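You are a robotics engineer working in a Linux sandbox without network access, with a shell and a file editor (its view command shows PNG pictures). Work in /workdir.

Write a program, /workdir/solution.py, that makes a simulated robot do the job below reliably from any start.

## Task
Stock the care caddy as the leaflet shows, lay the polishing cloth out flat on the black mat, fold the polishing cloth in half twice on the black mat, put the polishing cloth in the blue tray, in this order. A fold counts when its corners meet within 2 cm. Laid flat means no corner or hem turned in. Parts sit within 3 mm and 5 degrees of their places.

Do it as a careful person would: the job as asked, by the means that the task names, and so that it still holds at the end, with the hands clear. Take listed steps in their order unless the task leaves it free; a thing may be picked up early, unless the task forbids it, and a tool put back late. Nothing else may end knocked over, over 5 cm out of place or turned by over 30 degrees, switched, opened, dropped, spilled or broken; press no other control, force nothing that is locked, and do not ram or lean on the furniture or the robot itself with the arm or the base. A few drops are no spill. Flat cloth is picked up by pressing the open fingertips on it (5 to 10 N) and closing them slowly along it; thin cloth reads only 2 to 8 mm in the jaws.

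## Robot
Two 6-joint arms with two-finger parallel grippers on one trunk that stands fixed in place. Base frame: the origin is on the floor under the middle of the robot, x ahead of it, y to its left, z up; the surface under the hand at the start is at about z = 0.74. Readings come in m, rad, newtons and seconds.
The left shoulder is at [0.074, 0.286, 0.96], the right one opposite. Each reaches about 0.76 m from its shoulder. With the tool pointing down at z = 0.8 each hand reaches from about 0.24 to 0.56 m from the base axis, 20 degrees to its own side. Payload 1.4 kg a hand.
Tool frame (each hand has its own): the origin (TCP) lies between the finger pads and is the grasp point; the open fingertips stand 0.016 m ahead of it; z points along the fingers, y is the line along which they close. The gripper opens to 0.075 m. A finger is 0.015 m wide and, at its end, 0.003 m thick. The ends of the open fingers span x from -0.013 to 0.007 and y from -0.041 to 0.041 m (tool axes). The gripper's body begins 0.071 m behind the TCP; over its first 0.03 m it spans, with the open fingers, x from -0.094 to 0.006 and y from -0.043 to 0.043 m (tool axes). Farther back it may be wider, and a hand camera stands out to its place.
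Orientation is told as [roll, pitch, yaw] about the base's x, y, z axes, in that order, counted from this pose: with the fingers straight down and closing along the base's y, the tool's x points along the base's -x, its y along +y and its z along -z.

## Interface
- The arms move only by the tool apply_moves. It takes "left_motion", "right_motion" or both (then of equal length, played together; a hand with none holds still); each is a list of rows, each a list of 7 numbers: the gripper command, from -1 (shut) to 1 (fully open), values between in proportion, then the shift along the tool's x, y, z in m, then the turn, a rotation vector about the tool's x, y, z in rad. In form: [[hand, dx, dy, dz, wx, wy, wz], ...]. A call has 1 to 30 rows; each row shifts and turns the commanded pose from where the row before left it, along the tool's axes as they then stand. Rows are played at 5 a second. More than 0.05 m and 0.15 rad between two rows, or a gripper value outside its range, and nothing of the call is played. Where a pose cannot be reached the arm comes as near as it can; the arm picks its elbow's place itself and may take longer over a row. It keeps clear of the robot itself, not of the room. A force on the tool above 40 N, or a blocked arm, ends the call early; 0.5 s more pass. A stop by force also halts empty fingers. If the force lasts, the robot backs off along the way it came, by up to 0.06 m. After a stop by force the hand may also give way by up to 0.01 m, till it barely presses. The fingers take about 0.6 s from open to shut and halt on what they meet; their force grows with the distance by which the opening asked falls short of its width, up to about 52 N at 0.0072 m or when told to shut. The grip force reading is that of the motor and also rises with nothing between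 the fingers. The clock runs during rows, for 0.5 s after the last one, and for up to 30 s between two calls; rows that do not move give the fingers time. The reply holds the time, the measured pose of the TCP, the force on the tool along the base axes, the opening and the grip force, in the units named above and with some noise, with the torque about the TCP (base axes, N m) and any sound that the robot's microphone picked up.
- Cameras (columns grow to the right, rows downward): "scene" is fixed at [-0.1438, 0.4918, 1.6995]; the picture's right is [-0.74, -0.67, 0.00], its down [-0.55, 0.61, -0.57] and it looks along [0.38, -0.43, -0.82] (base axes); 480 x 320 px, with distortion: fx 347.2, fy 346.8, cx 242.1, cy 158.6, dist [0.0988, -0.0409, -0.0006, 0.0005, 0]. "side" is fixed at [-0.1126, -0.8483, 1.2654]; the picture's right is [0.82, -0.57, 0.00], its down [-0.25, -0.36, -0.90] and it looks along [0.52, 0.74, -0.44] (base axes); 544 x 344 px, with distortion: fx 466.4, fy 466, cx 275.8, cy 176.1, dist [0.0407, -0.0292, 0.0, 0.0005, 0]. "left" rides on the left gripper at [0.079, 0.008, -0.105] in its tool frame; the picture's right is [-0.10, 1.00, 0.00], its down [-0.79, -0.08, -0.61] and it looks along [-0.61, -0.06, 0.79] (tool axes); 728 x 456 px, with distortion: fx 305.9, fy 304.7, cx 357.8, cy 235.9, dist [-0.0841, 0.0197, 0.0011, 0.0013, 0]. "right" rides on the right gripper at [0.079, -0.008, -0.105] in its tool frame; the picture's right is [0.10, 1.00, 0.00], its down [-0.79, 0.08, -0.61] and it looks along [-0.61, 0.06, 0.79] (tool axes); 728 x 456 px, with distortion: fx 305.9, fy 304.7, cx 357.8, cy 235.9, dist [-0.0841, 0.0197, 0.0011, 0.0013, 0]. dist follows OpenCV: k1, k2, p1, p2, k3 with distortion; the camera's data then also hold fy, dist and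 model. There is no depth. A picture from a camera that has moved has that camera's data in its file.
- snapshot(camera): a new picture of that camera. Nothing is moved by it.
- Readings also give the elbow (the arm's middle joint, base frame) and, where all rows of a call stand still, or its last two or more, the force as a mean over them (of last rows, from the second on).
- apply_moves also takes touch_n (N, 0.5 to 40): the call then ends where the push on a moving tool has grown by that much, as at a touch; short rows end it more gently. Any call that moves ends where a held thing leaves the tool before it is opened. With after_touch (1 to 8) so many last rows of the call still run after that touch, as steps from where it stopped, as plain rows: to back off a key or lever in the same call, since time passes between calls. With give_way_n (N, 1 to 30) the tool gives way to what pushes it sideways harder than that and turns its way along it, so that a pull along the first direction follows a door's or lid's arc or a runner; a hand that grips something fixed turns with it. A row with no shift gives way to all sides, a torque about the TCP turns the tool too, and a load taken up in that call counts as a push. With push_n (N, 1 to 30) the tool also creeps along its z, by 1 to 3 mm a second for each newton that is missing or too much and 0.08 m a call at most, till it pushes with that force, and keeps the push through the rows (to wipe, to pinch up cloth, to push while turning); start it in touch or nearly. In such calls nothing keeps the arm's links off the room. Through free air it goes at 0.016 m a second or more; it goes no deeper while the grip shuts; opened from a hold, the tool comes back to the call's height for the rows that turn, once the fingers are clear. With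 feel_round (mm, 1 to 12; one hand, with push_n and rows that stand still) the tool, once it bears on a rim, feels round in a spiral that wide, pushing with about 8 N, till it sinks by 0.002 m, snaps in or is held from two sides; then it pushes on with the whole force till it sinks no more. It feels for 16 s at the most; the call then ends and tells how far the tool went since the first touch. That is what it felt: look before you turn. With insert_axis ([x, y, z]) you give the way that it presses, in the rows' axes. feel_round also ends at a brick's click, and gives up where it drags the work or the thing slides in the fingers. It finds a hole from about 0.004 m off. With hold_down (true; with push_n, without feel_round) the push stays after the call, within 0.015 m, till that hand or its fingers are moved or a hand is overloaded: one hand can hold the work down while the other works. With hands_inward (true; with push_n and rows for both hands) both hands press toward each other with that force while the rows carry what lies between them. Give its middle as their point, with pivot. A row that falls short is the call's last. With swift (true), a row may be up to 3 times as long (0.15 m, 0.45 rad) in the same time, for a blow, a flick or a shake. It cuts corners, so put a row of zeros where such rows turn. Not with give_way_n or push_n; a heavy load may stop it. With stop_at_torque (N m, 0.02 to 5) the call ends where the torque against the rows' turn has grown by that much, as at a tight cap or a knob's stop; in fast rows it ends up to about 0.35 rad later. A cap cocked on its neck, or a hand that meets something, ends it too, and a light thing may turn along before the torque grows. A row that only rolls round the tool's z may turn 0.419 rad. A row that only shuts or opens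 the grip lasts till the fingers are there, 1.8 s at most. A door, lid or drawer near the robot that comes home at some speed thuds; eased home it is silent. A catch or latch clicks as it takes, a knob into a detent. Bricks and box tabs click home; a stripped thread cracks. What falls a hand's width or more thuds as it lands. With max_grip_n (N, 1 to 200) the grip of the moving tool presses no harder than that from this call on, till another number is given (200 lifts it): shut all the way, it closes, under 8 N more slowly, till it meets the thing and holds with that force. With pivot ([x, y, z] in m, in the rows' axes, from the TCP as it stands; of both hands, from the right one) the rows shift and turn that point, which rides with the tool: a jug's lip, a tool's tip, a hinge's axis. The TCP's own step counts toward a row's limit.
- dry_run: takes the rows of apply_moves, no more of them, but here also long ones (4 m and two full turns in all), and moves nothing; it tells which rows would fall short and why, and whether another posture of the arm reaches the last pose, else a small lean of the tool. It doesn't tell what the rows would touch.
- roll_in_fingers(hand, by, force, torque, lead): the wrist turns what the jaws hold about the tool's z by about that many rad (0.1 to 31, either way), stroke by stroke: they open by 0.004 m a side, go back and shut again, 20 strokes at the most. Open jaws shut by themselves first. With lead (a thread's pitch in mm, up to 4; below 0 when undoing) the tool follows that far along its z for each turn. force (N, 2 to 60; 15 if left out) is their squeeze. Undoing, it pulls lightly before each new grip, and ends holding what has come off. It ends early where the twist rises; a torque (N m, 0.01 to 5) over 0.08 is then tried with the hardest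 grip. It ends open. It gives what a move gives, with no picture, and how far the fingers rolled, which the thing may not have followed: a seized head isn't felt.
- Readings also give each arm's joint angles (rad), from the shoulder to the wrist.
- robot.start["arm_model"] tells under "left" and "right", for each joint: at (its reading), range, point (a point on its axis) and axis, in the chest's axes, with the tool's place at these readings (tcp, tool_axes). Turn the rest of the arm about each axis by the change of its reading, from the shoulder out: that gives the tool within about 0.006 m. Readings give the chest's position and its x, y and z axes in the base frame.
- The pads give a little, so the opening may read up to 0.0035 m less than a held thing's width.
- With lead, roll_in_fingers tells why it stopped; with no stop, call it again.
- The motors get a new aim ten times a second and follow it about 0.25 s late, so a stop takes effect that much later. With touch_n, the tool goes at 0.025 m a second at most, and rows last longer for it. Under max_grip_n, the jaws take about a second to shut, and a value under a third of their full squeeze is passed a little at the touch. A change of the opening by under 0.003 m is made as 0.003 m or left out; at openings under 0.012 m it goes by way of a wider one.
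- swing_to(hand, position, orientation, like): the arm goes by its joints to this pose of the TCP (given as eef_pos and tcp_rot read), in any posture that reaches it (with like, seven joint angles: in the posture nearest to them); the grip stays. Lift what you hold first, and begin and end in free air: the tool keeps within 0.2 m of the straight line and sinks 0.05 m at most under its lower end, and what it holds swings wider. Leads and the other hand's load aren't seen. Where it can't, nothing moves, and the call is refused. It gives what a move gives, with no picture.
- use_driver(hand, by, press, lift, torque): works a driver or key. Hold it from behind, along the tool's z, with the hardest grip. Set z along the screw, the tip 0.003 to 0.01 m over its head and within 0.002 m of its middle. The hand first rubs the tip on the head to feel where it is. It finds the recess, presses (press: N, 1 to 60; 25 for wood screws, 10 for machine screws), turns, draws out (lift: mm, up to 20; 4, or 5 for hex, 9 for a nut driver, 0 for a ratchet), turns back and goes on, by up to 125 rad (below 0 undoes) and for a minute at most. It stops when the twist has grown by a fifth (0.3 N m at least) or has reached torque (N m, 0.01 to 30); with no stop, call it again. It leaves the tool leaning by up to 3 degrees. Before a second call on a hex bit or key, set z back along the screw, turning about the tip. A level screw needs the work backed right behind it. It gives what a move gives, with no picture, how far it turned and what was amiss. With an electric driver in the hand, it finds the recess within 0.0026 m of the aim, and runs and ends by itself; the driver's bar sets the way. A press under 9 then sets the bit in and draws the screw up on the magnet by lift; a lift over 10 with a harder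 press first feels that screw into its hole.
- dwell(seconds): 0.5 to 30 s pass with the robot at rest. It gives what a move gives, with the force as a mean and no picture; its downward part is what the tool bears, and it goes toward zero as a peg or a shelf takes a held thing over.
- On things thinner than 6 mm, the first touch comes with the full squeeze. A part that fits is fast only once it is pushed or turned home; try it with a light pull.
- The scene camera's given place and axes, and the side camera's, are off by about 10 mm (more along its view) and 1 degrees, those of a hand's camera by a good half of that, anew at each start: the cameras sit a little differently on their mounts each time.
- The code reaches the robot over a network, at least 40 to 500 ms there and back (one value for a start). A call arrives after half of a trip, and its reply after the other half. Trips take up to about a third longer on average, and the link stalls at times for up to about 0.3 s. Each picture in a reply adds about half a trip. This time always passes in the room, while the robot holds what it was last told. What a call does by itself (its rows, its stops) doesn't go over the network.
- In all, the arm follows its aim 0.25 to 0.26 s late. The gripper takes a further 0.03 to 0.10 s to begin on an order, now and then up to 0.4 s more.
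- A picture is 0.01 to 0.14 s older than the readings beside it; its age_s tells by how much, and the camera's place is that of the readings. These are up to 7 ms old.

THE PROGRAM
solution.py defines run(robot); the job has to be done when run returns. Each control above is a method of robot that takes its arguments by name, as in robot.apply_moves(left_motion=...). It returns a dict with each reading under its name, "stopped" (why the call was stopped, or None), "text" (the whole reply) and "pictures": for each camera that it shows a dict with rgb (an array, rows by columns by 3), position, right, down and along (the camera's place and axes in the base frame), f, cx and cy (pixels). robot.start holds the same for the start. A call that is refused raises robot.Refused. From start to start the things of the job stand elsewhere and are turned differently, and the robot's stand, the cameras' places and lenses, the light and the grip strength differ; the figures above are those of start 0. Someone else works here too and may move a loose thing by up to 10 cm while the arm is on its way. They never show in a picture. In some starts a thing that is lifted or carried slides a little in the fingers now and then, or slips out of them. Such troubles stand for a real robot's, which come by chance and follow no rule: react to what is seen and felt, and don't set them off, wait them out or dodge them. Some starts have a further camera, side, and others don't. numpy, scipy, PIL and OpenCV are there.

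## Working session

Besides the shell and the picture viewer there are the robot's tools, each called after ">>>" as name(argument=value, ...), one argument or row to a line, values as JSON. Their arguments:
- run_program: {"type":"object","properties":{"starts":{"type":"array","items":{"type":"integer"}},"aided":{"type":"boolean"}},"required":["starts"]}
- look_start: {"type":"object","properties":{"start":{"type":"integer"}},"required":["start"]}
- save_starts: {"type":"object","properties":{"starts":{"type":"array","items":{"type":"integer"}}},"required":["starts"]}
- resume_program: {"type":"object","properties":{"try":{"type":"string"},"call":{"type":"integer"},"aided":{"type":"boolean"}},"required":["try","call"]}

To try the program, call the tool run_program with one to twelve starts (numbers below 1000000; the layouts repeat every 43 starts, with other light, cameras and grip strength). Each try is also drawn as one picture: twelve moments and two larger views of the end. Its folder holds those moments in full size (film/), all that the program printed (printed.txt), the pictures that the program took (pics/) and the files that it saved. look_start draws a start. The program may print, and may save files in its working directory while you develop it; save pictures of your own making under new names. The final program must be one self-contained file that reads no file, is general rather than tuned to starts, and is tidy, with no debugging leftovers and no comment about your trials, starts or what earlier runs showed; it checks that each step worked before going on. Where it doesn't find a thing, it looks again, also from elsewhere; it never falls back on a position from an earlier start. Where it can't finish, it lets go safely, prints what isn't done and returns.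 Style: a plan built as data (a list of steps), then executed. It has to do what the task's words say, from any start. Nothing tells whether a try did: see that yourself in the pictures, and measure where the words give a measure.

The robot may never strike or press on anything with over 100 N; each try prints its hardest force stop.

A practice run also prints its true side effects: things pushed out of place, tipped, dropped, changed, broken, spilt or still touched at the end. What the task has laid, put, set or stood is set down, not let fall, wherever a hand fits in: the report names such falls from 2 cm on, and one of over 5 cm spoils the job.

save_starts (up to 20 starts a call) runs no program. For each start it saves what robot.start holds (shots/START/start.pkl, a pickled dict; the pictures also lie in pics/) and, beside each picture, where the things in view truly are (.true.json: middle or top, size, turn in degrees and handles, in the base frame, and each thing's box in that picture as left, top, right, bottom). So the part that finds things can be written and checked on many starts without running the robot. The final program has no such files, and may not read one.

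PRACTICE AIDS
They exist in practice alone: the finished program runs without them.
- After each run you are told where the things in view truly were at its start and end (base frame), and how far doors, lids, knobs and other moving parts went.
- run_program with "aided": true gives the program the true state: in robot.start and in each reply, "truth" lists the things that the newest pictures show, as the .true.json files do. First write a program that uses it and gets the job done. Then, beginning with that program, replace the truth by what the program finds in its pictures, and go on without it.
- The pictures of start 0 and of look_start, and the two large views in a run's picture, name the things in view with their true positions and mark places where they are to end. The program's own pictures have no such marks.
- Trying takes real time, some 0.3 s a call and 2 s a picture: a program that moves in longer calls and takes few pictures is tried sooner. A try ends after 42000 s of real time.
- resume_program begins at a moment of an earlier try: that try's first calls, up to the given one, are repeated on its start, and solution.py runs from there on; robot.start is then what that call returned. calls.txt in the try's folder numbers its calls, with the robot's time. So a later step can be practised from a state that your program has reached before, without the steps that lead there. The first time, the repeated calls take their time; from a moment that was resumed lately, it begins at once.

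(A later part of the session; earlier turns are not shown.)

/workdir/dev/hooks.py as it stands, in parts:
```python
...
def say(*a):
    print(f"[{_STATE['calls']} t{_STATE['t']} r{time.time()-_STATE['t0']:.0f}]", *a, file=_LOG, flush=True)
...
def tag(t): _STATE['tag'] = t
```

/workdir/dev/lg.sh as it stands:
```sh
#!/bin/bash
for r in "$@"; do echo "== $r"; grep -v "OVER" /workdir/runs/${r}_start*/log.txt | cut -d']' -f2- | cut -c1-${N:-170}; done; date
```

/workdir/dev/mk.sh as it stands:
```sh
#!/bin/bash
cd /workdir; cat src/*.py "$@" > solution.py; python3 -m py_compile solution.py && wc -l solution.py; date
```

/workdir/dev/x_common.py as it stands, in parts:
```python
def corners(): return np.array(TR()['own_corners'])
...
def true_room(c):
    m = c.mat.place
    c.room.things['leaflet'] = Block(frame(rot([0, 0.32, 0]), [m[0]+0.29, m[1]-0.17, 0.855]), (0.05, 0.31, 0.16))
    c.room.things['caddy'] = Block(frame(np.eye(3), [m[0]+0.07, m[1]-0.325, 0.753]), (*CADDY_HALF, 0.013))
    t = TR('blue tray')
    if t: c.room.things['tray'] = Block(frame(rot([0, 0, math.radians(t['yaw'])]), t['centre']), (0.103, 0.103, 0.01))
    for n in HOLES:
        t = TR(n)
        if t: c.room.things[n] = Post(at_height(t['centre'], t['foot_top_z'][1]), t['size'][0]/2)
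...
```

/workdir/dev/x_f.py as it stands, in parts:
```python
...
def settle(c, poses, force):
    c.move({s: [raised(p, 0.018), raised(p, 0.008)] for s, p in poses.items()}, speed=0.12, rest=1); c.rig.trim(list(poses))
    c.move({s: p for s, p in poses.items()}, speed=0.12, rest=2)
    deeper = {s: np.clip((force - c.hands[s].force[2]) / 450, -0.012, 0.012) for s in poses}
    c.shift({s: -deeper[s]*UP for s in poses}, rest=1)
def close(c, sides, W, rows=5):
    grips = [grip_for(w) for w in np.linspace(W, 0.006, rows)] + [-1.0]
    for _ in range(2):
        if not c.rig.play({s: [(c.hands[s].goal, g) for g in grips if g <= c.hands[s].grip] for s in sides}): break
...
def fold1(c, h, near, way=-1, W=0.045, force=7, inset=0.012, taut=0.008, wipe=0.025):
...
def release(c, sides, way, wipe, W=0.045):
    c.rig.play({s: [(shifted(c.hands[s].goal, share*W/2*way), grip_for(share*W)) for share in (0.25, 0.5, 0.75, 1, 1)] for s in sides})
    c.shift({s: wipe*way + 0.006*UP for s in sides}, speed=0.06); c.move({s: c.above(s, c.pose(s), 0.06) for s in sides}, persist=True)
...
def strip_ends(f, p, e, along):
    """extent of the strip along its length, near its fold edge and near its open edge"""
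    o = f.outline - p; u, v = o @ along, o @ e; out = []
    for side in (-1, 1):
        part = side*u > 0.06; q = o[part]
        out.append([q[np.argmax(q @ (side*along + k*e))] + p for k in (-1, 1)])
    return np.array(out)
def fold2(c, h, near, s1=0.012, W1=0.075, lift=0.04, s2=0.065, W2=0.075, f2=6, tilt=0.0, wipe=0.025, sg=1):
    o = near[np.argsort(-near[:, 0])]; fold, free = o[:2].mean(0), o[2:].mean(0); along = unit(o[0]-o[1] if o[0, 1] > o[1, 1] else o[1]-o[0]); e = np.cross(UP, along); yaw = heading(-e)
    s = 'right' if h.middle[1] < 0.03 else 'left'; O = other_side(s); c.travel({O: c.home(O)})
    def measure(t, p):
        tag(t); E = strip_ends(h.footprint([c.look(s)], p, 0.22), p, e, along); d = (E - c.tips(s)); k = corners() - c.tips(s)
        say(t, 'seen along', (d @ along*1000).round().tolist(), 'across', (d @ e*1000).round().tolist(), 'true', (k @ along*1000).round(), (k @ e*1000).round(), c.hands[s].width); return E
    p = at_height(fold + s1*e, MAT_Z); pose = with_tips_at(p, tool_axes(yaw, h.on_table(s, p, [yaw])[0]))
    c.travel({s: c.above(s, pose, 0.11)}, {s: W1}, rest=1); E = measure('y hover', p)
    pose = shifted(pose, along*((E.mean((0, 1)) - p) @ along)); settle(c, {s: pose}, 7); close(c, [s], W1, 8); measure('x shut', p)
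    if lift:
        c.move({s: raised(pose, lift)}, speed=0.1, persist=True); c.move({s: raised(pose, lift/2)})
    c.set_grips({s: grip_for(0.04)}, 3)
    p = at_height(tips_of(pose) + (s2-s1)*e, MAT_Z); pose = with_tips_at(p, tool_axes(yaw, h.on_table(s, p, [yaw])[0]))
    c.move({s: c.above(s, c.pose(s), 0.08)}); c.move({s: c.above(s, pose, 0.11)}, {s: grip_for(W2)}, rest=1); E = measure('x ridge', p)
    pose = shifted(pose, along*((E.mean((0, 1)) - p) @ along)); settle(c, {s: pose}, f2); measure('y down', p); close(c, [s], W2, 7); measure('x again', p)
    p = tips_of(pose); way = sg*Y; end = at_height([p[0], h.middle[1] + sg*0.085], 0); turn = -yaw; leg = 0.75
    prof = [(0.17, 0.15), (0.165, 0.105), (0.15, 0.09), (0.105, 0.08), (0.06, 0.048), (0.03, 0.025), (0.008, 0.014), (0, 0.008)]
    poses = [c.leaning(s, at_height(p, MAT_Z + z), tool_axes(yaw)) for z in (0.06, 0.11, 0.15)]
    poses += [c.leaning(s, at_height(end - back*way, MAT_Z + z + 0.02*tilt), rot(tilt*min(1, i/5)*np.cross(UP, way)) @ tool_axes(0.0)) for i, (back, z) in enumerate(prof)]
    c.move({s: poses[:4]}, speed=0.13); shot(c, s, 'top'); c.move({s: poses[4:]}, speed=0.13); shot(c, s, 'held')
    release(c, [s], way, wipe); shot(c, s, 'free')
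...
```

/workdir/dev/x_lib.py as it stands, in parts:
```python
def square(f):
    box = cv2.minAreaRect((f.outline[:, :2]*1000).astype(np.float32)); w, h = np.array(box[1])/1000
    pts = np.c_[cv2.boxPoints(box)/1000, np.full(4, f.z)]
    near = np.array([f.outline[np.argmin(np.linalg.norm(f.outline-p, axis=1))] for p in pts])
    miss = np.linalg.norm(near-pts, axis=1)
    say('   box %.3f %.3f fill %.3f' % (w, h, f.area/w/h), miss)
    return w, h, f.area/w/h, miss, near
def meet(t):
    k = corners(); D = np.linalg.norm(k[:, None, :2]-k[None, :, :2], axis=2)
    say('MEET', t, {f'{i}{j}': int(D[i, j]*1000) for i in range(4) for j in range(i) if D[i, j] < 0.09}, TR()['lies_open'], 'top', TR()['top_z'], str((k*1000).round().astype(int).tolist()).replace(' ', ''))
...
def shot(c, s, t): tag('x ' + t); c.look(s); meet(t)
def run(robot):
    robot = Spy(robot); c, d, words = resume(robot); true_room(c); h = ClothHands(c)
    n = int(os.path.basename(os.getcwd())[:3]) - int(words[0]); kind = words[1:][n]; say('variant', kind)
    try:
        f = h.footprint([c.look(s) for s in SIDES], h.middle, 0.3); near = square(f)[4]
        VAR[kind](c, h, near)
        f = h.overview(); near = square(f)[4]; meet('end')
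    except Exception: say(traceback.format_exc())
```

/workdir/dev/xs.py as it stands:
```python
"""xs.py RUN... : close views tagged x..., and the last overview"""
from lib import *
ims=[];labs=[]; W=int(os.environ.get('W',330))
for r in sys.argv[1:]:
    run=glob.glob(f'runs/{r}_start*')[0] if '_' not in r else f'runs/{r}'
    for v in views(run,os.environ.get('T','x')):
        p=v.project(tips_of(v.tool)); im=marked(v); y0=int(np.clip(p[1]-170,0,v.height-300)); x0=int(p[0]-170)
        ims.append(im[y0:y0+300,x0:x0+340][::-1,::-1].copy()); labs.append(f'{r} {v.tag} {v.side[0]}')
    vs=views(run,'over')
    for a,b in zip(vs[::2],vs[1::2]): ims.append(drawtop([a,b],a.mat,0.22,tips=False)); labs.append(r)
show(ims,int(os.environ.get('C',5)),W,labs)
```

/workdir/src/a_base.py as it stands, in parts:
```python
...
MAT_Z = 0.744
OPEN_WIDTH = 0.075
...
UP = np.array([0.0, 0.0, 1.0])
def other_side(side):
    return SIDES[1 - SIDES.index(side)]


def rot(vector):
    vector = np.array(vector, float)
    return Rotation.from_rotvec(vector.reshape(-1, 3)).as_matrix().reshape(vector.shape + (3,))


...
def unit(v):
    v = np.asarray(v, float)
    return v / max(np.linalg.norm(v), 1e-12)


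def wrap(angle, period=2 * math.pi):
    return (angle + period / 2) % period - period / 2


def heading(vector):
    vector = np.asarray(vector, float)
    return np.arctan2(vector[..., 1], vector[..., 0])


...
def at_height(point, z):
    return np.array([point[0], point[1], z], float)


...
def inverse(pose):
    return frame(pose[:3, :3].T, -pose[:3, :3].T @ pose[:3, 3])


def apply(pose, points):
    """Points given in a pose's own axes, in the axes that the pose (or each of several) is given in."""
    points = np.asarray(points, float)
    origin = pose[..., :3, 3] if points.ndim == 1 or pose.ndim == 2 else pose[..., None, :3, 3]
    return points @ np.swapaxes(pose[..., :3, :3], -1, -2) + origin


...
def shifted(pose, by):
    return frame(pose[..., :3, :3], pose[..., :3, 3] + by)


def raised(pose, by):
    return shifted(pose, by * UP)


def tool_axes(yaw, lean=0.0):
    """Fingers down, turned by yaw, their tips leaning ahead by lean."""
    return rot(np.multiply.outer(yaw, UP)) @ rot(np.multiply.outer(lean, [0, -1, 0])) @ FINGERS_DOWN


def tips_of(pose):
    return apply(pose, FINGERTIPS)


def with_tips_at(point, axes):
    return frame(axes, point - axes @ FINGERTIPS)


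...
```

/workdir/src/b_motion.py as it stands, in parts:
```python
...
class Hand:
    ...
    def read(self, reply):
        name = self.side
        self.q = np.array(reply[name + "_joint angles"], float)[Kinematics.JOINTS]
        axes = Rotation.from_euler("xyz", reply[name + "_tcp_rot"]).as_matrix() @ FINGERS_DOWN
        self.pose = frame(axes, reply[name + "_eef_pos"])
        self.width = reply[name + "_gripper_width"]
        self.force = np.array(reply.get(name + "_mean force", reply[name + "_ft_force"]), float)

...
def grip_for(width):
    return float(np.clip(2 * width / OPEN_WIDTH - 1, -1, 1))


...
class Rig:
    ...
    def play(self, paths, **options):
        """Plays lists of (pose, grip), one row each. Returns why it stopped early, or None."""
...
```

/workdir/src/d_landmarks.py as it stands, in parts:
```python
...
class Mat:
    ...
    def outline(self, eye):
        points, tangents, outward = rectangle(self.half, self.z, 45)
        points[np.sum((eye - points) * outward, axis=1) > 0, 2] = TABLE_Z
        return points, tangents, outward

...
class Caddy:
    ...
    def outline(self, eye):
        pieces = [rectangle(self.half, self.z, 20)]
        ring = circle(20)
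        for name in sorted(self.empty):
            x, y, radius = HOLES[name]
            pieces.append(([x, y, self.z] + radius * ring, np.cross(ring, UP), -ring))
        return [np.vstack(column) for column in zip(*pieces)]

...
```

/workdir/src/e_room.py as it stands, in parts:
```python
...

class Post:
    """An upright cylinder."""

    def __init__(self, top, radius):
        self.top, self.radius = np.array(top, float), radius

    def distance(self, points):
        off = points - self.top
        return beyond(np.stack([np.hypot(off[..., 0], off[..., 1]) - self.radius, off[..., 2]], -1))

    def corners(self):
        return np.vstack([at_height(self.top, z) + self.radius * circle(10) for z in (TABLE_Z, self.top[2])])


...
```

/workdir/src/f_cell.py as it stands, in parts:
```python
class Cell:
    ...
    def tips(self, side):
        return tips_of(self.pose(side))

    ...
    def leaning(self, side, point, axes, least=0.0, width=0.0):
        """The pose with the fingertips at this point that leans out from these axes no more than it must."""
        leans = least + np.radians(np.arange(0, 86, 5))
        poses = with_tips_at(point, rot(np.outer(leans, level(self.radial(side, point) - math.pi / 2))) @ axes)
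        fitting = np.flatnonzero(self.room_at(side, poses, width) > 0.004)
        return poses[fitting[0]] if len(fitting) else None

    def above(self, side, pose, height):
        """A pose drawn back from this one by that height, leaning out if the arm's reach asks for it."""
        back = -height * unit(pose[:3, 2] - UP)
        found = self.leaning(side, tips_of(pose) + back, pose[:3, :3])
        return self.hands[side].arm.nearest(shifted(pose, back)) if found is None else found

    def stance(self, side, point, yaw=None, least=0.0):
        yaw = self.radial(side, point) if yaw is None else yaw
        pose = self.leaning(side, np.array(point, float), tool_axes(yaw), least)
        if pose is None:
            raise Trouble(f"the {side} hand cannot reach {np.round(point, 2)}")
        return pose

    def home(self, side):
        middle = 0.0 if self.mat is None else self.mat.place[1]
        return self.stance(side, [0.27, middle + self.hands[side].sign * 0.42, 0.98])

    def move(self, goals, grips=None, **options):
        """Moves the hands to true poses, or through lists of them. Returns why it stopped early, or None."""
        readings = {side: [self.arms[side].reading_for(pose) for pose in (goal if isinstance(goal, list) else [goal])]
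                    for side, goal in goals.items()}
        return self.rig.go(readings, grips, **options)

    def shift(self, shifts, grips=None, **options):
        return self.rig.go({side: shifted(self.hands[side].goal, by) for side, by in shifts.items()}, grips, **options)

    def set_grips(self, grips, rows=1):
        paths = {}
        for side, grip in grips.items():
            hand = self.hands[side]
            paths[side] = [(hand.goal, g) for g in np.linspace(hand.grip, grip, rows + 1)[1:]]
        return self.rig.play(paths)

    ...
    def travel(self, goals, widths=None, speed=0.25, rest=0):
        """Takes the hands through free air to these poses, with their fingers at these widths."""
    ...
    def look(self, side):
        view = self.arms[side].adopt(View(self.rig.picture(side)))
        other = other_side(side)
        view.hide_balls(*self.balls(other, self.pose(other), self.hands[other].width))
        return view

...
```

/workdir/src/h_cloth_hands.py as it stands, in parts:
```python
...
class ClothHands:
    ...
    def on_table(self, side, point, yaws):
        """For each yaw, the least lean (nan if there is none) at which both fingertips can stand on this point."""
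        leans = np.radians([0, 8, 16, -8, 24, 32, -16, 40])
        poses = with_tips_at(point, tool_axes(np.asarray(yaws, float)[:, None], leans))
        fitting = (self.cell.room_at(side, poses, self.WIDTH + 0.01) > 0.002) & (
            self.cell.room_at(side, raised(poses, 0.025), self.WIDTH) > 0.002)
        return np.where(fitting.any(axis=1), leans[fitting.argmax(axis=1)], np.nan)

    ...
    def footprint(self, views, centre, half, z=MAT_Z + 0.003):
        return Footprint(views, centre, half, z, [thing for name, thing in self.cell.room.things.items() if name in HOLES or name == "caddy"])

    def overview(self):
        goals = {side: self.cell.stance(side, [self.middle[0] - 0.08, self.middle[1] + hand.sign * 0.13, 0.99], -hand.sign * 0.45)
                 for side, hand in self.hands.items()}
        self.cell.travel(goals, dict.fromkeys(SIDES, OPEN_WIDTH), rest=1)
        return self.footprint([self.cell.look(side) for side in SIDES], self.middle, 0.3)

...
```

View /workdir/view/a.png

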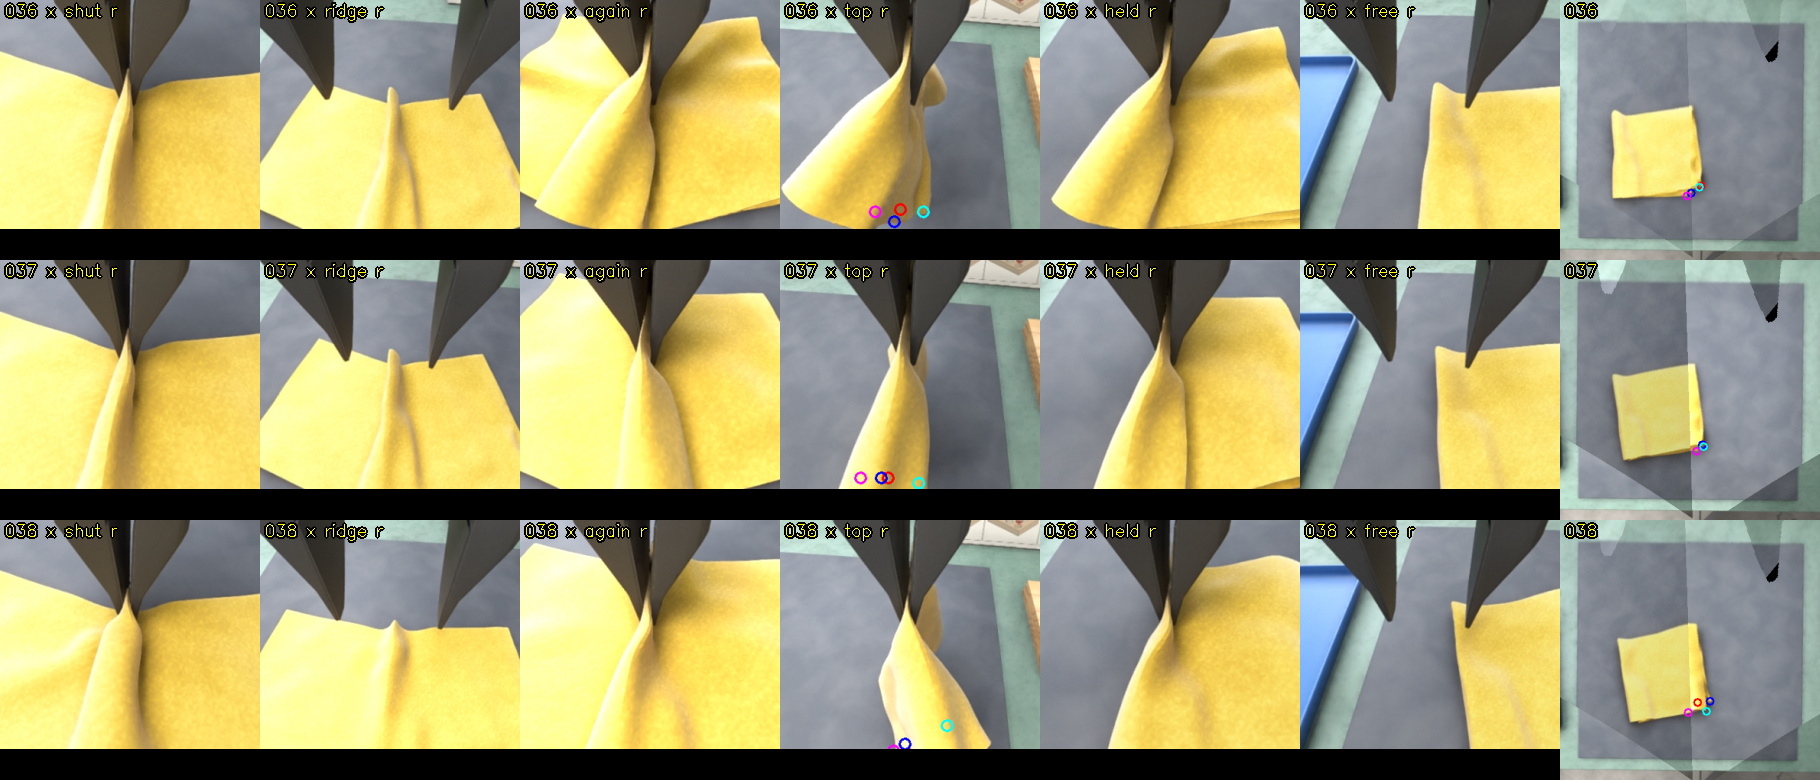

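```bash
cd /workdir; python3 - <<'E'
s=open('dev/x_f.py').read()
s=s[:s.index('def fold2')]+'''
def fold2(c, h, near, s1=0.012, W1=0.075, lift=0.04, shares=(0.5,), W2=0.05, f2=3, wipe=0.025, sg=1, drag=0.09):
    o = near[np.argsort(-near[:, 0])]; fold, free = o[:2].mean(0), o[2:].mean(0); along = unit(o[0]-o[1] if o[0, 1] > o[1, 1] else o[1]-o[0]); e = np.cross(UP, along); yaw = heading(-e)
    s = 'right' if h.middle[1] < 0.03 else 'left'; O = other_side(s); c.travel({O: c.home(O)})
    def measure(t, p):
        tag(t); f = h.footprint([c.look(s)], p, 0.22); E = strip_ends(f, p, e, along); d = (E - c.tips(s)); k = corners() - c.tips(s)
        say(t, 'seen along', (d @ along*1000).round().tolist(), 'true', (k @ along*1000).round(), (k @ e*1000).round(), c.hands[s].width)
        mid = f.outline[np.abs((f.outline - p) @ along) < 0.03]; return E, mid[np.argmax(mid @ e)]
    def pose_at(p): return with_tips_at(at_height(p, MAT_Z), tool_axes(yaw, h.on_table(s, at_height(p, MAT_Z), [yaw])[0]))
    p = fold + s1*e; pose = pose_at(p)
    c.travel({s: c.above(s, pose, 0.11)}, {s: W1}, rest=1); E, _ = measure('y hover', p)
    pose = shifted(pose, along*((E.mean((0, 1)) - p) @ along)); settle(c, {s: pose}, 7); close(c, [s], W1, 8)
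    for i, share in enumerate(shares):
        if i == 0: c.move({s: raised(pose, lift)}, speed=0.1, persist=True); c.move({s: raised(pose, lift/2)})
        c.set_grips({s: grip_for(0.04)}, 3); p = tips_of(pose) + (0.04*e if i == 0 else 0)
        c.move({s: c.above(s, c.pose(s), 0.08)}); c.move({s: c.above(s, pose_at(p), 0.11)}, {s: grip_for(W2)}, rest=1); E, rim = measure('x ridge', p)
        p = p + e*((rim - p) @ e - 0.14*(1-share)); p = p + along*((E.mean((0, 1)) - p) @ along); pose = pose_at(p)
        settle(c, {s: pose}, f2); close(c, [s], W2, 6); measure('y again', p)
    p = tips_of(pose); way = sg*Y; end = at_height([p[0], h.middle[1] + sg*0.12], 0)
    prof = [(0.135+drag, 0.15), (0.13+drag, 0.105), (0.115+drag, 0.09), (0.07+drag, 0.075), (0.025+drag, 0.045), (drag, 0.025), (0.008, 0.016), (0, 0.008)]
    poses = [c.leaning(s, at_height(p, MAT_Z + z), tool_axes(yaw)) for z in (0.06, 0.11, 0.15)]
    poses += [c.leaning(s, at_height(end - back*way, MAT_Z + z), tool_axes(0.0)) for i, (back, z) in enumerate(prof)]
    c.move({s: poses[:4]}, speed=0.13); shot(c, s, 'top'); c.move({s: poses[4:]}, speed=0.13); meet('held')
    release(c, [s], way, wipe); shot(c, s, 'free')
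def carry(c, h, kind='edge', W=0.045, force=6, dip=0.0):
    f = h.overview(); near = square(f)[4]; s = 'left'; c.travel({'right': c.home('right')}); hand = c.hands[s]
    o = near[np.argsort(-near[:, 1])]; edge = o[:2][np.argsort(-o[:2, 0])]; out = np.cross(UP, unit(edge[0]-edge[1])); tray = c.room.things['tray'].pose
    ty = rot(wrap(heading(tray[:3, 0]), math.pi/2)*UP) @ Y; tx = np.cross(ty, UP); mid = at_height(tray[:3, 3], MAT_Z)
    if kind == 'edge':
        p = edge.mean(0) - (W/2 - 0.006)*out; yaw = heading(out) - math.pi/2; pin = 1; way = ty; end = mid + (0.072 - W/2 + 0.006)*ty; hang = 0.125; yaw2 = heading(tx)
    else:
        out = unit(edge[0] - near.mean(0)); p = edge[0] - 0.026*out; yaw = heading(out); pin = 0; way = unit(tx+ty); end = mid + (0.102-0.026)*way; hang = 0.18; yaw2 = heading(way)
    p = at_height(p, MAT_Z + 0.002); pose = with_tips_at(p, rot(dip*np.cross(UP, out)) @ tool_axes(yaw, h.on_table(s, p, [yaw])[0]))
    c.travel({s: c.above(s, pose, 0.06)}, {s: W}, rest=1); settle(c, {s: pose}, force)
    c.rig.play({s: [(shifted(hand.goal, -pin*(W-w)/2*out), grip_for(w)) for w in list(np.linspace(W, 0.006, int(W/0.008))) + [0]]}); shot(c, s, 'carry shut'); say(hand.width)
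    p = c.tips(s); k = hang/0.125; prof = [(0.12, 0.15), (0.12, 0.118), (0.11, 0.10), (0.07, 0.075), (0.035, 0.045), (0.01, 0.022/k), (0, 0.01/k)]
    poses = [c.leaning(s, at_height(p - b*out, MAT_Z + z*k), tool_axes(yaw)) for b, z in ((0.005, 0.05), (0.03, 0.1), (0.05, 0.155))]
    poses += [c.leaning(s, at_height(end - k*back*way, MAT_Z + k*z), tool_axes(yaw2)) for back, z in prof]
    c.move({s: poses[:4]}, {s: -1.0}, speed=0.13); shot(c, s, 'carry top'); c.move({s: poses[4:]}, speed=0.13); meet('held')
    if kind == 'edge': release(c, [s], way, 0.008, 0.03)
    else: c.set_grips({s: grip_for(0.04)}, 4); c.move({s: c.above(s, c.pose(s), 0.06)})
    c.travel({s: c.stance(s, mid + [-0.02, 0, 0.12], 0.0)}, {s: OPEN_WIDTH}); shot(c, s, 'tray')
VAR = dict(N=lambda *a: fold1(*a, way=-1), F=lambda *a: fold1(*a, way=1), D=lambda c, h, n: [fold2(c, h, n), carry(c, h)],
           E=lambda c, h, n: [fold2(c, h, n, shares=(0.55, 0.88, 0.55), W2=0.045), carry(c, h, 'corner', 0.07)], G=lambda c, h, n: [fold2(c, h, n, shares=(0.68,), lift=0.055), carry(c, h, dip=0.08, W=0.035)])
'''
open('dev/x_f.py','w').write(s)
E
echo "035_start8 103 39 D E G" > dev/resume.txt; dev/mk.sh dev/hooks.py dev/x_common.py dev/x_lib.py dev/x_f.py
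```

```text
1567 solution.py
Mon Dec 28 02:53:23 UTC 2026
```

>>> resume_program(
  try="runs/035_start8",
  call=103,
  aided=true,
)

```text
start 8: the program ran to its end; ended at 228 s after 41 calls; force stops 0; side effects: ck cloth is still touched; picture: runs/039_start8/film.png
truly, at the start (base frame, m): floor oil bottle middle [0.314, -0.403, 0.79], turned -117.0 degrees; beeswax jar middle [0.422, -0.539, 0.76], turned 117.0 degrees; felt buffer middle [0.393, -0.356, 0.764], turned 5.0 degrees; light stain pot middle [0.314, -0.329, 0.763], turned 89.0 degrees; dark stain pot middle [0.355, -0.461, 0.763], turned -173.0 degrees; polishing cloth middle [0.61, 0.236, 0.764], its own corners [[0.577, 0.231, 0.741], [0.613, 0.154, 0.741], [0.541, 0.197, 0.779], [0.698, 0.308, 0.741]], 18% lying open; black mat top [0.453, -0.07, 0.744], turned -90.0 degrees; tray top [0.41, 0.253, 0.744], turned -87.0 degrees; care caddy middle [0.523, -0.395, 0.753], turned -90.0 degrees; blue tray middle [0.41, 0.253, 0.75], turned -87.0 degrees
truly, at the end (base frame, m): floor oil bottle middle [0.314, -0.403, 0.79], turned -117.0 degrees; beeswax jar middle [0.422, -0.539, 0.76], turned 117.0 degrees; felt buffer middle [0.393, -0.356, 0.764], turned 5.0 degrees; light stain pot middle [0.314, -0.329, 0.763], turned 89.0 degrees; dark stain pot middle [0.355, -0.461, 0.763], turned -173.0 degrees; polishing cloth middle [0.419, 0.191, 0.827], its own corners [[0.381, 0.148, 0.747], [0.384, 0.198, 0.746], [0.385, 0.223, 0.746], [0.373, 0.145, 0.771]], 11% lying open; black mat top [0.453, -0.07, 0.744], turned -90.0 degrees; tray top [0.41, 0.253, 0.744], turned -87.0 degrees; blue tray middle [0.41, 0.253, 0.75], turned -87.0 degrees; yellow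 lead middle [0.331, -0.71, 0.743]; yellow plug middle [0.43, -0.68, 0.747], turned -90.0 degrees; care caddy middle [0.523, -0.395, 0.753], turned -90.0 degrees; yellow plug middle [0.43, -0.74, 0.747], turned -90.0 degrees; label feeder middle [0.449, 0.555, 0.777], turned -90.0 degrees; gypsum cube middle [0.523, -0.748, 0.775], turned -90.0 degrees
```

>>> resume_program(
  try="runs/035_start8",
  call=103,
  aided=true,
)

```text
start 8: the program ran to its end; ended at 271 s after 61 calls; force stops 0; side effects: ck cloth is still touched; picture: runs/040_start8/film.png
truly, at the start (base frame, m): floor oil bottle middle [0.314, -0.403, 0.79], turned -117.0 degrees; beeswax jar middle [0.422, -0.539, 0.76], turned 117.0 degrees; felt buffer middle [0.393, -0.356, 0.764], turned 5.0 degrees; light stain pot middle [0.314, -0.329, 0.763], turned 89.0 degrees; dark stain pot middle [0.355, -0.461, 0.763], turned -173.0 degrees; polishing cloth middle [0.61, 0.236, 0.764], its own corners [[0.577, 0.231, 0.741], [0.613, 0.154, 0.741], [0.541, 0.197, 0.779], [0.698, 0.308, 0.741]], 18% lying open; black mat top [0.453, -0.07, 0.744], turned -90.0 degrees; tray top [0.41, 0.253, 0.744], turned -87.0 degrees; care caddy middle [0.523, -0.395, 0.753], turned -90.0 degrees; blue tray middle [0.41, 0.253, 0.75], turned -87.0 degrees
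truly, at the end (base frame, m): floor oil bottle middle [0.314, -0.403, 0.79], turned -117.0 degrees; beeswax jar middle [0.422, -0.539, 0.76], turned 117.0 degrees; felt buffer middle [0.393, -0.356, 0.764], turned 5.0 degrees; light stain pot middle [0.314, -0.329, 0.763], turned 89.0 degrees; dark stain pot middle [0.355, -0.461, 0.763], turned -173.0 degrees; polishing cloth middle [0.332, 0.167, 0.909], its own corners [[0.314, 0.142, 0.822], [0.329, 0.178, 0.819], [0.347, 0.206, 0.817], [0.306, 0.126, 0.835]], 12% lying open; black mat top [0.453, -0.07, 0.744], turned -90.0 degrees; tray top [0.41, 0.253, 0.744], turned -87.0 degrees; blue tray middle [0.41, 0.253, 0.75], turned -87.0 degrees; yellow lead middle [0.331, -0.71, 0.743]; yellow plug middle [0.43, -0.68, 0.747], turned -90.0 degrees; care caddy middle [0.523, -0.395, 0.753], turned -90.0 degrees; yellow plug middle [0.43, -0.74, 0.747], turned -90.0 degrees; gypsum cube middle [0.523, -0.748, 0.775], turned -90.0 degrees; shipping label middle [0.423, 0.555, 0.815], turned -90.0 degrees; label feeder middle [0.449, 0.555, 0.777], turned -90.0 degrees
```

>>> resume_program(
  try="runs/035_start8",
  call=103,
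  aided=true,
)

```text
start 8: the program ran to its end; ended at 228 s after 41 calls; force stops 0; side effects: ck cloth is still touched; picture: runs/041_start8/film.png
truly, at the start (base frame, m): floor oil bottle middle [0.314, -0.403, 0.79], turned -117.0 degrees; beeswax jar middle [0.422, -0.539, 0.76], turned 117.0 degrees; felt buffer middle [0.393, -0.356, 0.764], turned 5.0 degrees; light stain pot middle [0.314, -0.329, 0.763], turned 89.0 degrees; dark stain pot middle [0.355, -0.461, 0.763], turned -173.0 degrees; polishing cloth middle [0.61, 0.236, 0.764], its own corners [[0.577, 0.231, 0.741], [0.613, 0.154, 0.741], [0.541, 0.197, 0.779], [0.698, 0.308, 0.741]], 18% lying open; black mat top [0.453, -0.07, 0.744], turned -90.0 degrees; tray top [0.41, 0.253, 0.744], turned -87.0 degrees; care caddy middle [0.523, -0.395, 0.753], turned -90.0 degrees; blue tray middle [0.41, 0.253, 0.75], turned -87.0 degrees
truly, at the end (base frame, m): floor oil bottle middle [0.314, -0.403, 0.79], turned -117.0 degrees; beeswax jar middle [0.422, -0.539, 0.76], turned 117.0 degrees; felt buffer middle [0.393, -0.356, 0.764], turned 5.0 degrees; light stain pot middle [0.314, -0.329, 0.763], turned 89.0 degrees; dark stain pot middle [0.355, -0.461, 0.763], turned -173.0 degrees; polishing cloth middle [0.415, 0.193, 0.829], its own corners [[0.382, 0.198, 0.747], [0.374, 0.214, 0.753], [0.376, 0.223, 0.746], [0.355, 0.18, 0.775]], 9% lying open; black mat top [0.453, -0.07, 0.744], turned -90.0 degrees; tray top [0.41, 0.253, 0.744], turned -87.0 degrees; blue tray middle [0.41, 0.253, 0.75], turned -87.0 degrees; yellow lead middle [0.331, -0.71, 0.743]; yellow plug middle [0.43, -0.68, 0.747], turned -90.0 degrees; care caddy middle [0.523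, -0.395, 0.753], turned -90.0 degrees; yellow plug middle [0.43, -0.74, 0.747], turned -90.0 degrees; label feeder middle [0.449, 0.555, 0.777], turned -90.0 degrees; gypsum cube middle [0.523, -0.748, 0.775], turned -90.0 degrees
```

```bash
cd /workdir; N=150 dev/lg.sh 039 040 041; C=8 W=230 ./py dev/xs.py 039 040 041
```

```text
== 039
 variant D
    box 0.291 0.148 fill 0.983 [0.006 0.005 0.003 0.004]
 y hover seen along [[-145.0, -144.0], [149.0, 147.0]] true [-146.  141.  143. -139.] [129. 132. 136. 131.] 0.075
 x ridge seen along [[-97.0, -134.0], [107.0, 137.0]] true [-135.  130.  133. -129.] [55. 65. 68. 59.] 0.0497
 y again seen along [[-91.0, -110.0], [104.0, 112.0]] true [-106.  105.  106. -103.] [48. 61. 65. 53.] 0.003
 MEET top {'10': 6, '20': 21, '21': 17, '30': 26, '31': 30, '32': 47} 0.07 top 0.931 [[355,-168,782],[349,-165,782],[348,-148,783],[355,-195,782]]
 MEET held {'10': 9, '20': 19, '21': 9, '30': 5, '31': 7, '32': 17} 0.2 top 0.803 [[355,-56,745],[347,-51,749],[340,-44,745],[350,-58,757]]
 MEET free {'10': 8, '20': 18, '21': 9, '30': 5, '31': 6, '32': 16} 0.26 top 0.764 [[353,-56,745],[345,-52,749],[338,-45,745],[348,-58,757]]
    box 0.149 0.151 fill 0.920 [0.005 0.012 0.006 0.007]
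 MEET carry shut {'10': 8, '20': 19, '21': 10, '30': 8, '31': 5, '32': 11} 0.24 top 0.771 [[350,-61,745],[342,-57,749],[335,-49,745],[346,-53,758]]
 0.008
 MEET carry top {'10': 33, '20': 55, '21': 21, '30': 9, '31': 36, '32': 57} 0.11 top 0.907 [[382,148,747],[375,181,746],[369,202,746],[373,145,771]]
 Traceback (most recent call last):
  File "solution.py", line 1461, in run
(c, h, near)
    ~~~~~~~~~^^^^^^^^^^^^
  File "solution.py", line 1566, in <lambda>
,
                                                                                                                 ~~~~~^^^^^^
  File "solution.py", line 1562, in carry
}, {s: -1.0}, speed=0.13); shot(c, s, 'carry top'); c.move({s: poses[4:]}, speed=0.13); meet('held')
                                                                            ~~~~~~^^^^^^^^^^^^^^^^^^^^^^^^^^^^
  File "solution.py", line 922, in move
.reading_for(pose) for pose in (goal if isinstance(goal, list) else [goal])]
                       ~~~~~~~~~~~~~~~~~~~~~~~~~~~^^^^^^
  File "solution.py", line 713, in reading_for
)
  File "solution.py", line 140, in solve
    wrist = apply(pose, self.wrist) - self.base
            ~~~~~^^^^^^^^^^^^^^^^^^
  File "solution.py", line 71, in apply
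 if points.ndim == 1 or pose.ndim == 2 else pose[..., None, :3, 3]
             ~~~~^^^^^^^^^^^^
TypeError: 'NoneType' object is not subscriptable

== 040
 variant E
    box 0.291 0.148 fill 0.983 [0.006 0.005 0.003 0.003]
 y hover seen along [[-147.0, -145.0], [149.0, 146.0]] true [-147.  140.  142. -140.] [130. 132. 137. 132.] 0.075
 x ridge seen along [[-98.0, -134.0], [105.0, 138.0]] true [-136.  131.  134. -129.] [58. 65. 67. 61.] 0.0446
 y again seen along [[-98.0, -126.0], [109.0, 131.0]] true [-126.  121.  123. -120.] [37. 47. 50. 42.] 0.0035
 x ridge seen along [[-99.0, -125.0], [104.0, 128.0]] true [-125.  124.  126. -120.] [37. 46. 49. 41.] 0.0444
 y again seen along [[-104.0, -113.0], [116.0, 124.0]] true [-116.  113.  114. -111.] [ 4.  9. 12.  4.] 0.0046
 x ridge seen along [[-106.0, -116.0], [113.0, 120.0]] true [-116.  116.  118. -112.] [ 2.  7. 11.  2.] 0.0451
 y again seen along [[-100.0, -105.0], [105.0, 111.0]] true [-102.  105.  105.  -97.] [52. 59. 63. 56.] 0.0032
 MEET top {'10': 10, '20': 24, '21': 15, '30': 26, '31': 30, '32': 45} 0.07 top 0.928 [[353,-162,785],[343,-158,788],[338,-143,790],[346,-188,789]]
 MEET held {'10': 15, '20': 26, '21': 12, '30': 6, '31': 9, '32': 22} 0.21 top 0.792 [[355,-55,747],[340,-52,748],[331,-43,745],[349,-56,762]]
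 MEET free {'10': 15, '20': 26, '21': 12, '30': 8, '31': 7, '32': 18} 0.27 top 0.762 [[350,-51,745],[335,-48,747],[326,-40,745],[342,-50,758]]
    box 0.153 0.153 fill 0.922 [0.005 0.009 0.007 0.01 ]
    note apply_moves {} {'stopped': 'stopped in row 7 (left hand): the held thing left the tool; the commanded pose is now the measured one', 'stopped
 MEET carry shut {'10': 15, '20': 25, '21': 11, '30': 6, '31': 8, '32': 18} 0.25 top 0.767 [[350,-51,745],[335,-49,747],[327,-41,745],[343,-51,757]]
 0.0136
 MEET carry top {'10': 37, '20': 71, '21': 34, '30': 18, '31': 56, '32': 89} 0.12 top 0.997 [[308,146,822],[320,182,820],[342,209,817],[303,128,835]]
 Traceback (most recent call last):
  File "solution.py", line 1461, in run
(c, h, near)
    ~~~~~~~~~^^^^^^^^^^^^
  File "solution.py", line 1567, in <lambda>
, G=lambda c, h, n: [fold2(c, h, n, shares=(0.68,), lift=0.055), carry(c, h, dip=0.08, W=0.035)])
                                                                            ~~~~~^^^^^^^^^^^^^^^^^^^^^^
  File "solution.py", line 1562, in carry
}, {s: -1.0}, speed=0.13); shot(c, s, 'carry top'); c.move({s: poses[4:]}, speed=0.13); meet('held')
                                                                            ~~~~~~^^^^^^^^^^^^^^^^^^^^^^^^^^^^
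  File "solution.py", line 922, in move
.reading_for(pose) for pose in (goal if isinstance(goal, list) else [goal])]
                       ~~~~~~~~~~~~~~~~~~~~~~~~~~~^^^^^^
  File "solution.py", line 713, in reading_for
)
  File "solution.py", line 140, in solve
    wrist = apply(pose, self.wrist) - self.base
            ~~~~~^^^^^^^^^^^^^^^^^^
  File "solution.py", line 71, in apply
 if points.ndim == 1 or pose.ndim == 2 else pose[..., None, :3, 3]
             ~~~~^^^^^^^^^^^^
TypeError: 'NoneType' object is not subscriptable

== 041
 variant G
    box 0.291 0.148 fill 0.983 [0.006 0.005 0.003 0.004]
 y hover seen along [[-147.0, -144.0], [149.0, 147.0]] true [-146.  141.  143. -139.] [129. 132. 136. 131.] 0.075
 x ridge seen along [[-89.0, -129.0], [99.0, 133.0]] true [-130.  127.  130. -124.] [53. 61. 64. 56.] 0.0497
 y again seen along [[-104.0, -113.0], [107.0, 107.0]] true [-115.  100.  101. -101.] [27. 40. 43. 35.] 0.003
 MEET top {'10': 16, '20': 30, '21': 13, '30': 17, '31': 33, '32': 46} 0.07 top 0.926 [[345,-178,773],[341,-162,789],[336,-149,789],[341,-195,792]]
 MEET held {'10': 17, '20': 26, '21': 10, '30': 12, '31': 5, '32': 14} 0.21 top 0.797 [[348,-65,745],[341,-49,752],[333,-43,745],[341,-55,759]]
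 MEET free {'10': 9, '20': 17, '21': 9, '30': 28, '31': 19, '32': 13} 0.28 top 0.77 [[346,-58,745],[342,-49,756],[333,-47,745],[330,-34,757]]
    box 0.156 0.148 fill 0.950 [0.015 0.014 0.008 0.004]
 MEET carry shut {'10': 9, '20': 16, '21': 8, '30': 29, '31': 20, '32': 13} 0.26 top 0.771 [[345,-56,745],[341,-47,756],[333,-44,745],[329,-31,756]]
 0.0069
 MEET carry top {'10': 25, '20': 43, '21': 19, '30': 35, '31': 59, '32': 78} 0.1 top 0.908 [[375,204,750],[380,229,756],[393,244,752],[352,177,776]]
 Traceback (most recent call last):
  File "solution.py", line 1461, in run
(c, h, near)
    ~~~~~~~~~^^^^^^^^^^^^
  File "solution.py", line 1567, in <lambda>
, G=lambda c, h, n: [fold2(c, h, n, shares=(0.68,), lift=0.055), carry(c, h, dip=0.08, W=0.035)])
                                                                                                                                                      
  File "solution.py", line 1562, in carry
}, {s: -1.0}, speed=0.13); shot(c, s, 'carry top'); c.move({s: poses[4:]}, speed=0.13); meet('held')
                                                                            ~~~~~~^^^^^^^^^^^^^^^^^^^^^^^^^^^^
  File "solution.py", line 922, in move
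.reading_for(pose) for pose in (goal if isinstance(goal, list) else [goal])]
                       ~~~~~~~~~~~~~~~~~~~~~~~~~~~^^^^^^
  File "solution.py", line 713, in reading_for
)
  File "solution.py", line 140, in solve
    wrist = apply(pose, self.wrist) - self.base
            ~~~~~^^^^^^^^^^^^^^^^^^
  File "solution.py", line 71, in apply
 if points.ndim == 1 or pose.ndim == 2 else pose[..., None, :3, 3]
             ~~~~^^^^^^^^^^^^
TypeError: 'NoneType' object is not subscriptable

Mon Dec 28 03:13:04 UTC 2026
```

View /workdir/view/a.png

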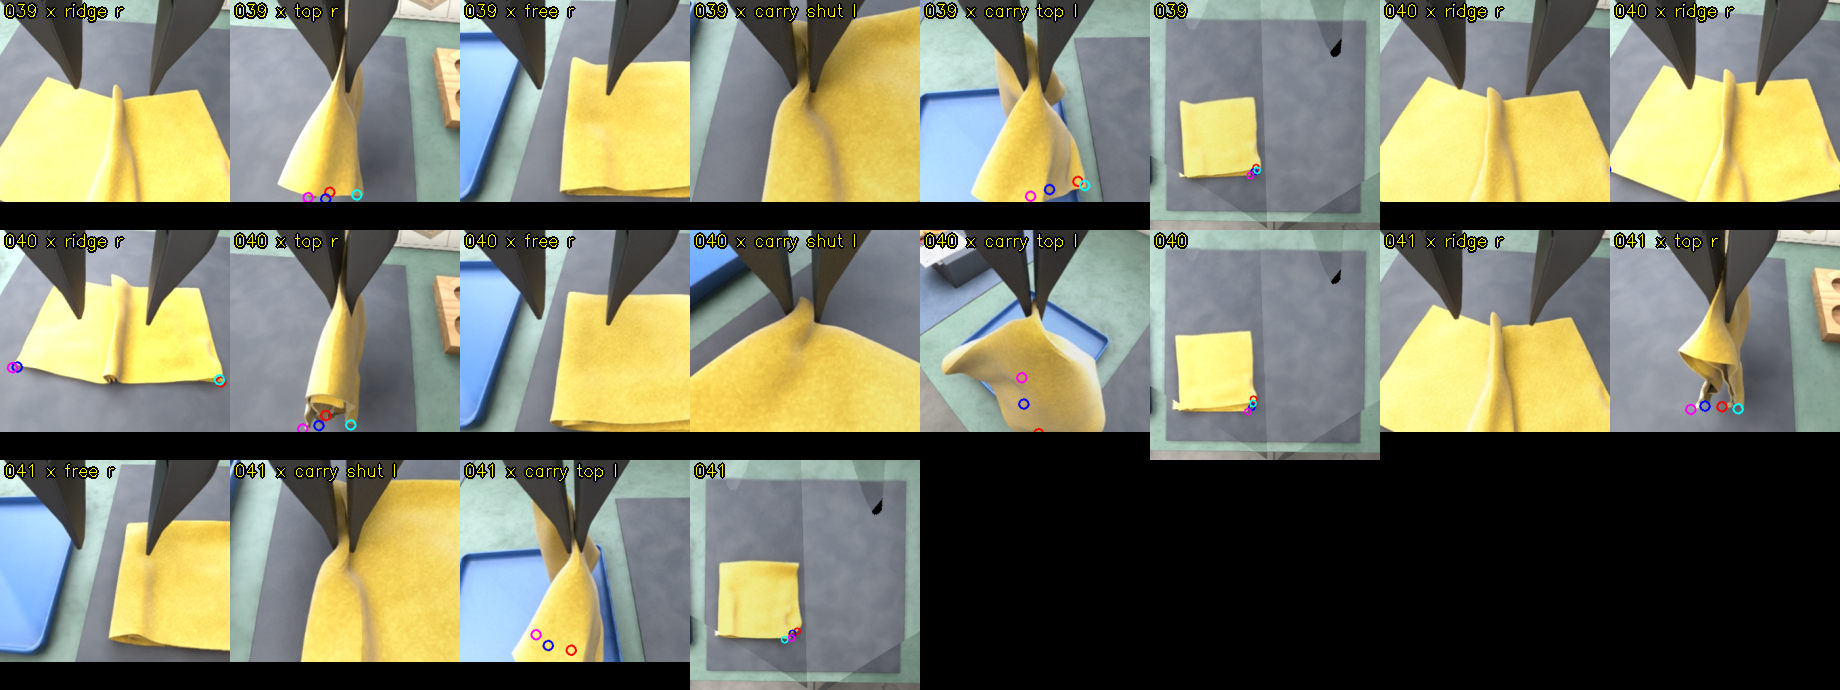

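```bash
cd /workdir; python3 - <<'E'
s=open('src/e_room.py').read()
s=s.replace('''class Post:''','''class Rim(Block):
    """The four walls of a tray."""

    def distance(self, points):
        inner = np.abs(apply(inverse(self.pose), points))[..., :2] - self.half[:2] + 0.008
        return np.maximum(super().distance(points), -inner.max(axis=-1))


class Post:''')
open('src/e_room.py','w').write(s)
s=open('dev/x_common.py').read()
s=s.replace("c.room.things['tray'] = Block","c.room.things['tray'] = Rim")
open('dev/x_common.py','w').write(s)
s=open('dev/x_lib.py').read()
s=s.replace("say(traceback.format_exc())","say('\\n'.join(l[:120] for l in traceback.format_exc().splitlines() if 'File' in l or 'Error' in l))")
open('dev/x_lib.py','w').write(s)
s=open('dev/x_f.py').read()
s=s[:s.index('def fold2')]+'''
def fold2(c, h, near, s1=0.012, W1=0.075, lift=0.04, share=0.5, W2=0.05, f2=3, wipe=0.025, sg=1, drag=0.06, bias=0.0035, tilt=0.0):
    o = near[np.argsort(-near[:, 0])]; fold, free = o[:2].mean(0), o[2:].mean(0); along = unit(o[2]-o[3] if o[2, 1] > o[3, 1] else o[3]-o[2]); e = np.cross(UP, along)
    s = 'right' if h.middle[1] < 0.03 else 'left'; O = other_side(s); c.travel({O: c.home(O)})
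    def measure(t, p):
        tag(t); f = h.footprint([c.look(s)], p, 0.22); E = strip_ends(f, p, e, along); d = (E - c.tips(s)); k = corners() - c.tips(s); a = c.pose(s)[:3, 1]; b = np.cross(UP, a)
        say(t, 'seen', (d @ a*1000).round().tolist(), (d @ b*1000).round().tolist(), 'true', (k @ a*1000).round(), (k @ b*1000).round(), c.hands[s].width)
        mid = f.outline[np.abs((f.outline - p) @ along) < 0.03]; return E, mid[np.argmax(mid @ e)]
    def pose_at(p): yaw = heading(-e); return with_tips_at(at_height(p, MAT_Z), tool_axes(yaw, h.on_table(s, at_height(p, MAT_Z), [yaw])[0]))
    p = fold + s1*e
    c.travel({s: c.above(s, pose_at(free - 0.06*e), 0.12)}, {s: W1}, rest=1); E, _ = measure('y hover', p)
    along = unit(E[1, 1] - E[0, 1]); e = np.cross(UP, along); p = p + along*((E[:, 1].mean(0) - p) @ along - sg*bias); pose = pose_at(p)
    c.move({s: c.above(s, pose, 0.04)}); settle(c, {s: pose}, 7); close(c, [s], W1, 8)
    c.move({s: raised(pose, lift)}, speed=0.1, persist=True); c.move({s: raised(pose, lift/2)})
    c.set_grips({s: grip_for(0.04)}, 3); p = p + 0.04*e
    c.move({s: c.above(s, c.pose(s), 0.08)}); c.move({s: c.above(s, pose_at(p), 0.11)}, {s: grip_for(W2)}, rest=1); E, rim = measure('x ridge', p)
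    along = unit(E[1, 1] - E[0, 1]); e = np.cross(UP, along)
    p = p + e*((rim - p) @ e - 0.14*(1-share)); p = p + along*((E[:, 1].mean(0) - p) @ along - sg*bias); pose = pose_at(p); yaw = heading(-e)
    settle(c, {s: pose}, f2); close(c, [s], W2, 6); measure('y again', p)
    way = sg*Y; end = at_height([p[0], h.middle[1] + sg*0.10], 0)
    prof = [(0.135+drag, 0.15), (0.13+drag, 0.105), (0.115+drag, 0.09), (0.07+drag, 0.075), (0.025+drag, 0.045), (drag, 0.025), (0.008, 0.016), (0, 0.008)]
    poses = [c.leaning(s, at_height(p, MAT_Z + z), tool_axes(yaw)) for z in (0.06, 0.11, 0.15)]
    poses += [c.leaning(s, at_height(end - back*way, MAT_Z + z), rot(tilt*min(1, i/5)*np.cross(UP, way)) @ tool_axes(0.0)) for i, (back, z) in enumerate(prof)]
    c.move({s: poses}, speed=0.13); meet('held')
    if tilt: c.set_grips({s: grip_for(0.014)}, 2); c.shift({s: 0.055*way + 0.004*UP}, speed=0.08); c.shift({s: 0.06*UP + 0.01*way})
    else: release(c, [s], way, wipe)
    shot(c, s, 'free')
def carry(c, h, kind='drag', W=0.04, force=6):
    f = h.overview(); near = square(f)[4]; s = 'left'; c.travel({'right': c.home('right')}); hand = c.hands[s]
    o = near[np.argsort(-near[:, 1])]; edge = o[:2][np.argsort(-o[:2, 0])]; out = np.cross(UP, unit(edge[0]-edge[1])); tray = c.room.things['tray'].pose
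    ty = rot(wrap(heading(tray[:3, 0]), math.pi/2)*UP) @ Y; tx = np.cross(ty, UP); mid = at_height(tray[:3, 3], MAT_Z)
    p = edge.mean(0) - (W/2 - 0.006)*out; yaw = heading(out) - math.pi/2; way = ty; end = mid + (0.078 - W + 0.006)*ty; yaw2 = heading(tx)
    p = at_height(p, MAT_Z + 0.002); pose = with_tips_at(p, tool_axes(yaw, h.on_table(s, p, [yaw])[0]))
    c.travel({s: c.above(s, pose, 0.06)}, {s: W}, rest=1); settle(c, {s: pose}, force)
    c.rig.play({s: [(shifted(hand.goal, -(W-w)/2*out), grip_for(w)) for w in list(np.linspace(W, 0.006, int(W/0.008))) + [0]]}); shot(c, s, 'carry shut'); say(hand.width)
    p = c.tips(s)
    if kind == 'hang':
        poses = [c.leaning(s, at_height(p - b*out, MAT_Z + z), tool_axes(yaw)) for b, z in ((0.005, 0.05), (0.03, 0.1), (0.05, 0.155))]
        prof = [(0.11, 0.155), (0.11, 0.118), (0.10, 0.10), (0.06, 0.075), (0.03, 0.045), (0.0, 0.022), (0, 0.01)]
    else:
        poses = [c.leaning(s, at_height(p + 0.02*out, MAT_Z + 0.04), tool_axes(yaw))]
        prof = [(0.2, 0.05), (0.12, 0.05), (0.06, 0.04), (0.02, 0.03), (0, 0.02), (0, 0.01)]
    poses += [c.leaning(s, at_height(end - back*way, MAT_Z + z), tool_axes(yaw2)) for back, z in prof]
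    c.move({s: poses[:4]}, {s: -1.0}, speed=0.13); shot(c, s, 'carry top'); c.move({s: poses[4:]}, speed=0.13); meet('held')
    release(c, [s], way, 0.008, 0.03)
    c.travel({s: c.stance(s, mid + [-0.02, 0, 0.12], 0.0)}, {s: OPEN_WIDTH}); shot(c, s, 'tray')
VAR = dict(N=lambda *a: fold1(*a, way=-1), F=lambda *a: fold1(*a, way=1), H=lambda c, h, n: [fold2(c, h, n), carry(c, h)],
           I=lambda c, h, n: [fold2(c, h, n, tilt=0.6, bias=0.001), carry(c, h, 'hang')])
'''
open('dev/x_f.py','w').write(s)
E
echo "035_start8 103 42 H I" > dev/resume.txt; dev/mk.sh dev/hooks.py dev/x_common.py dev/x_lib.py dev/x_f.py
```

```text
1580 solution.py
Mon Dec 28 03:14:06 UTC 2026
```

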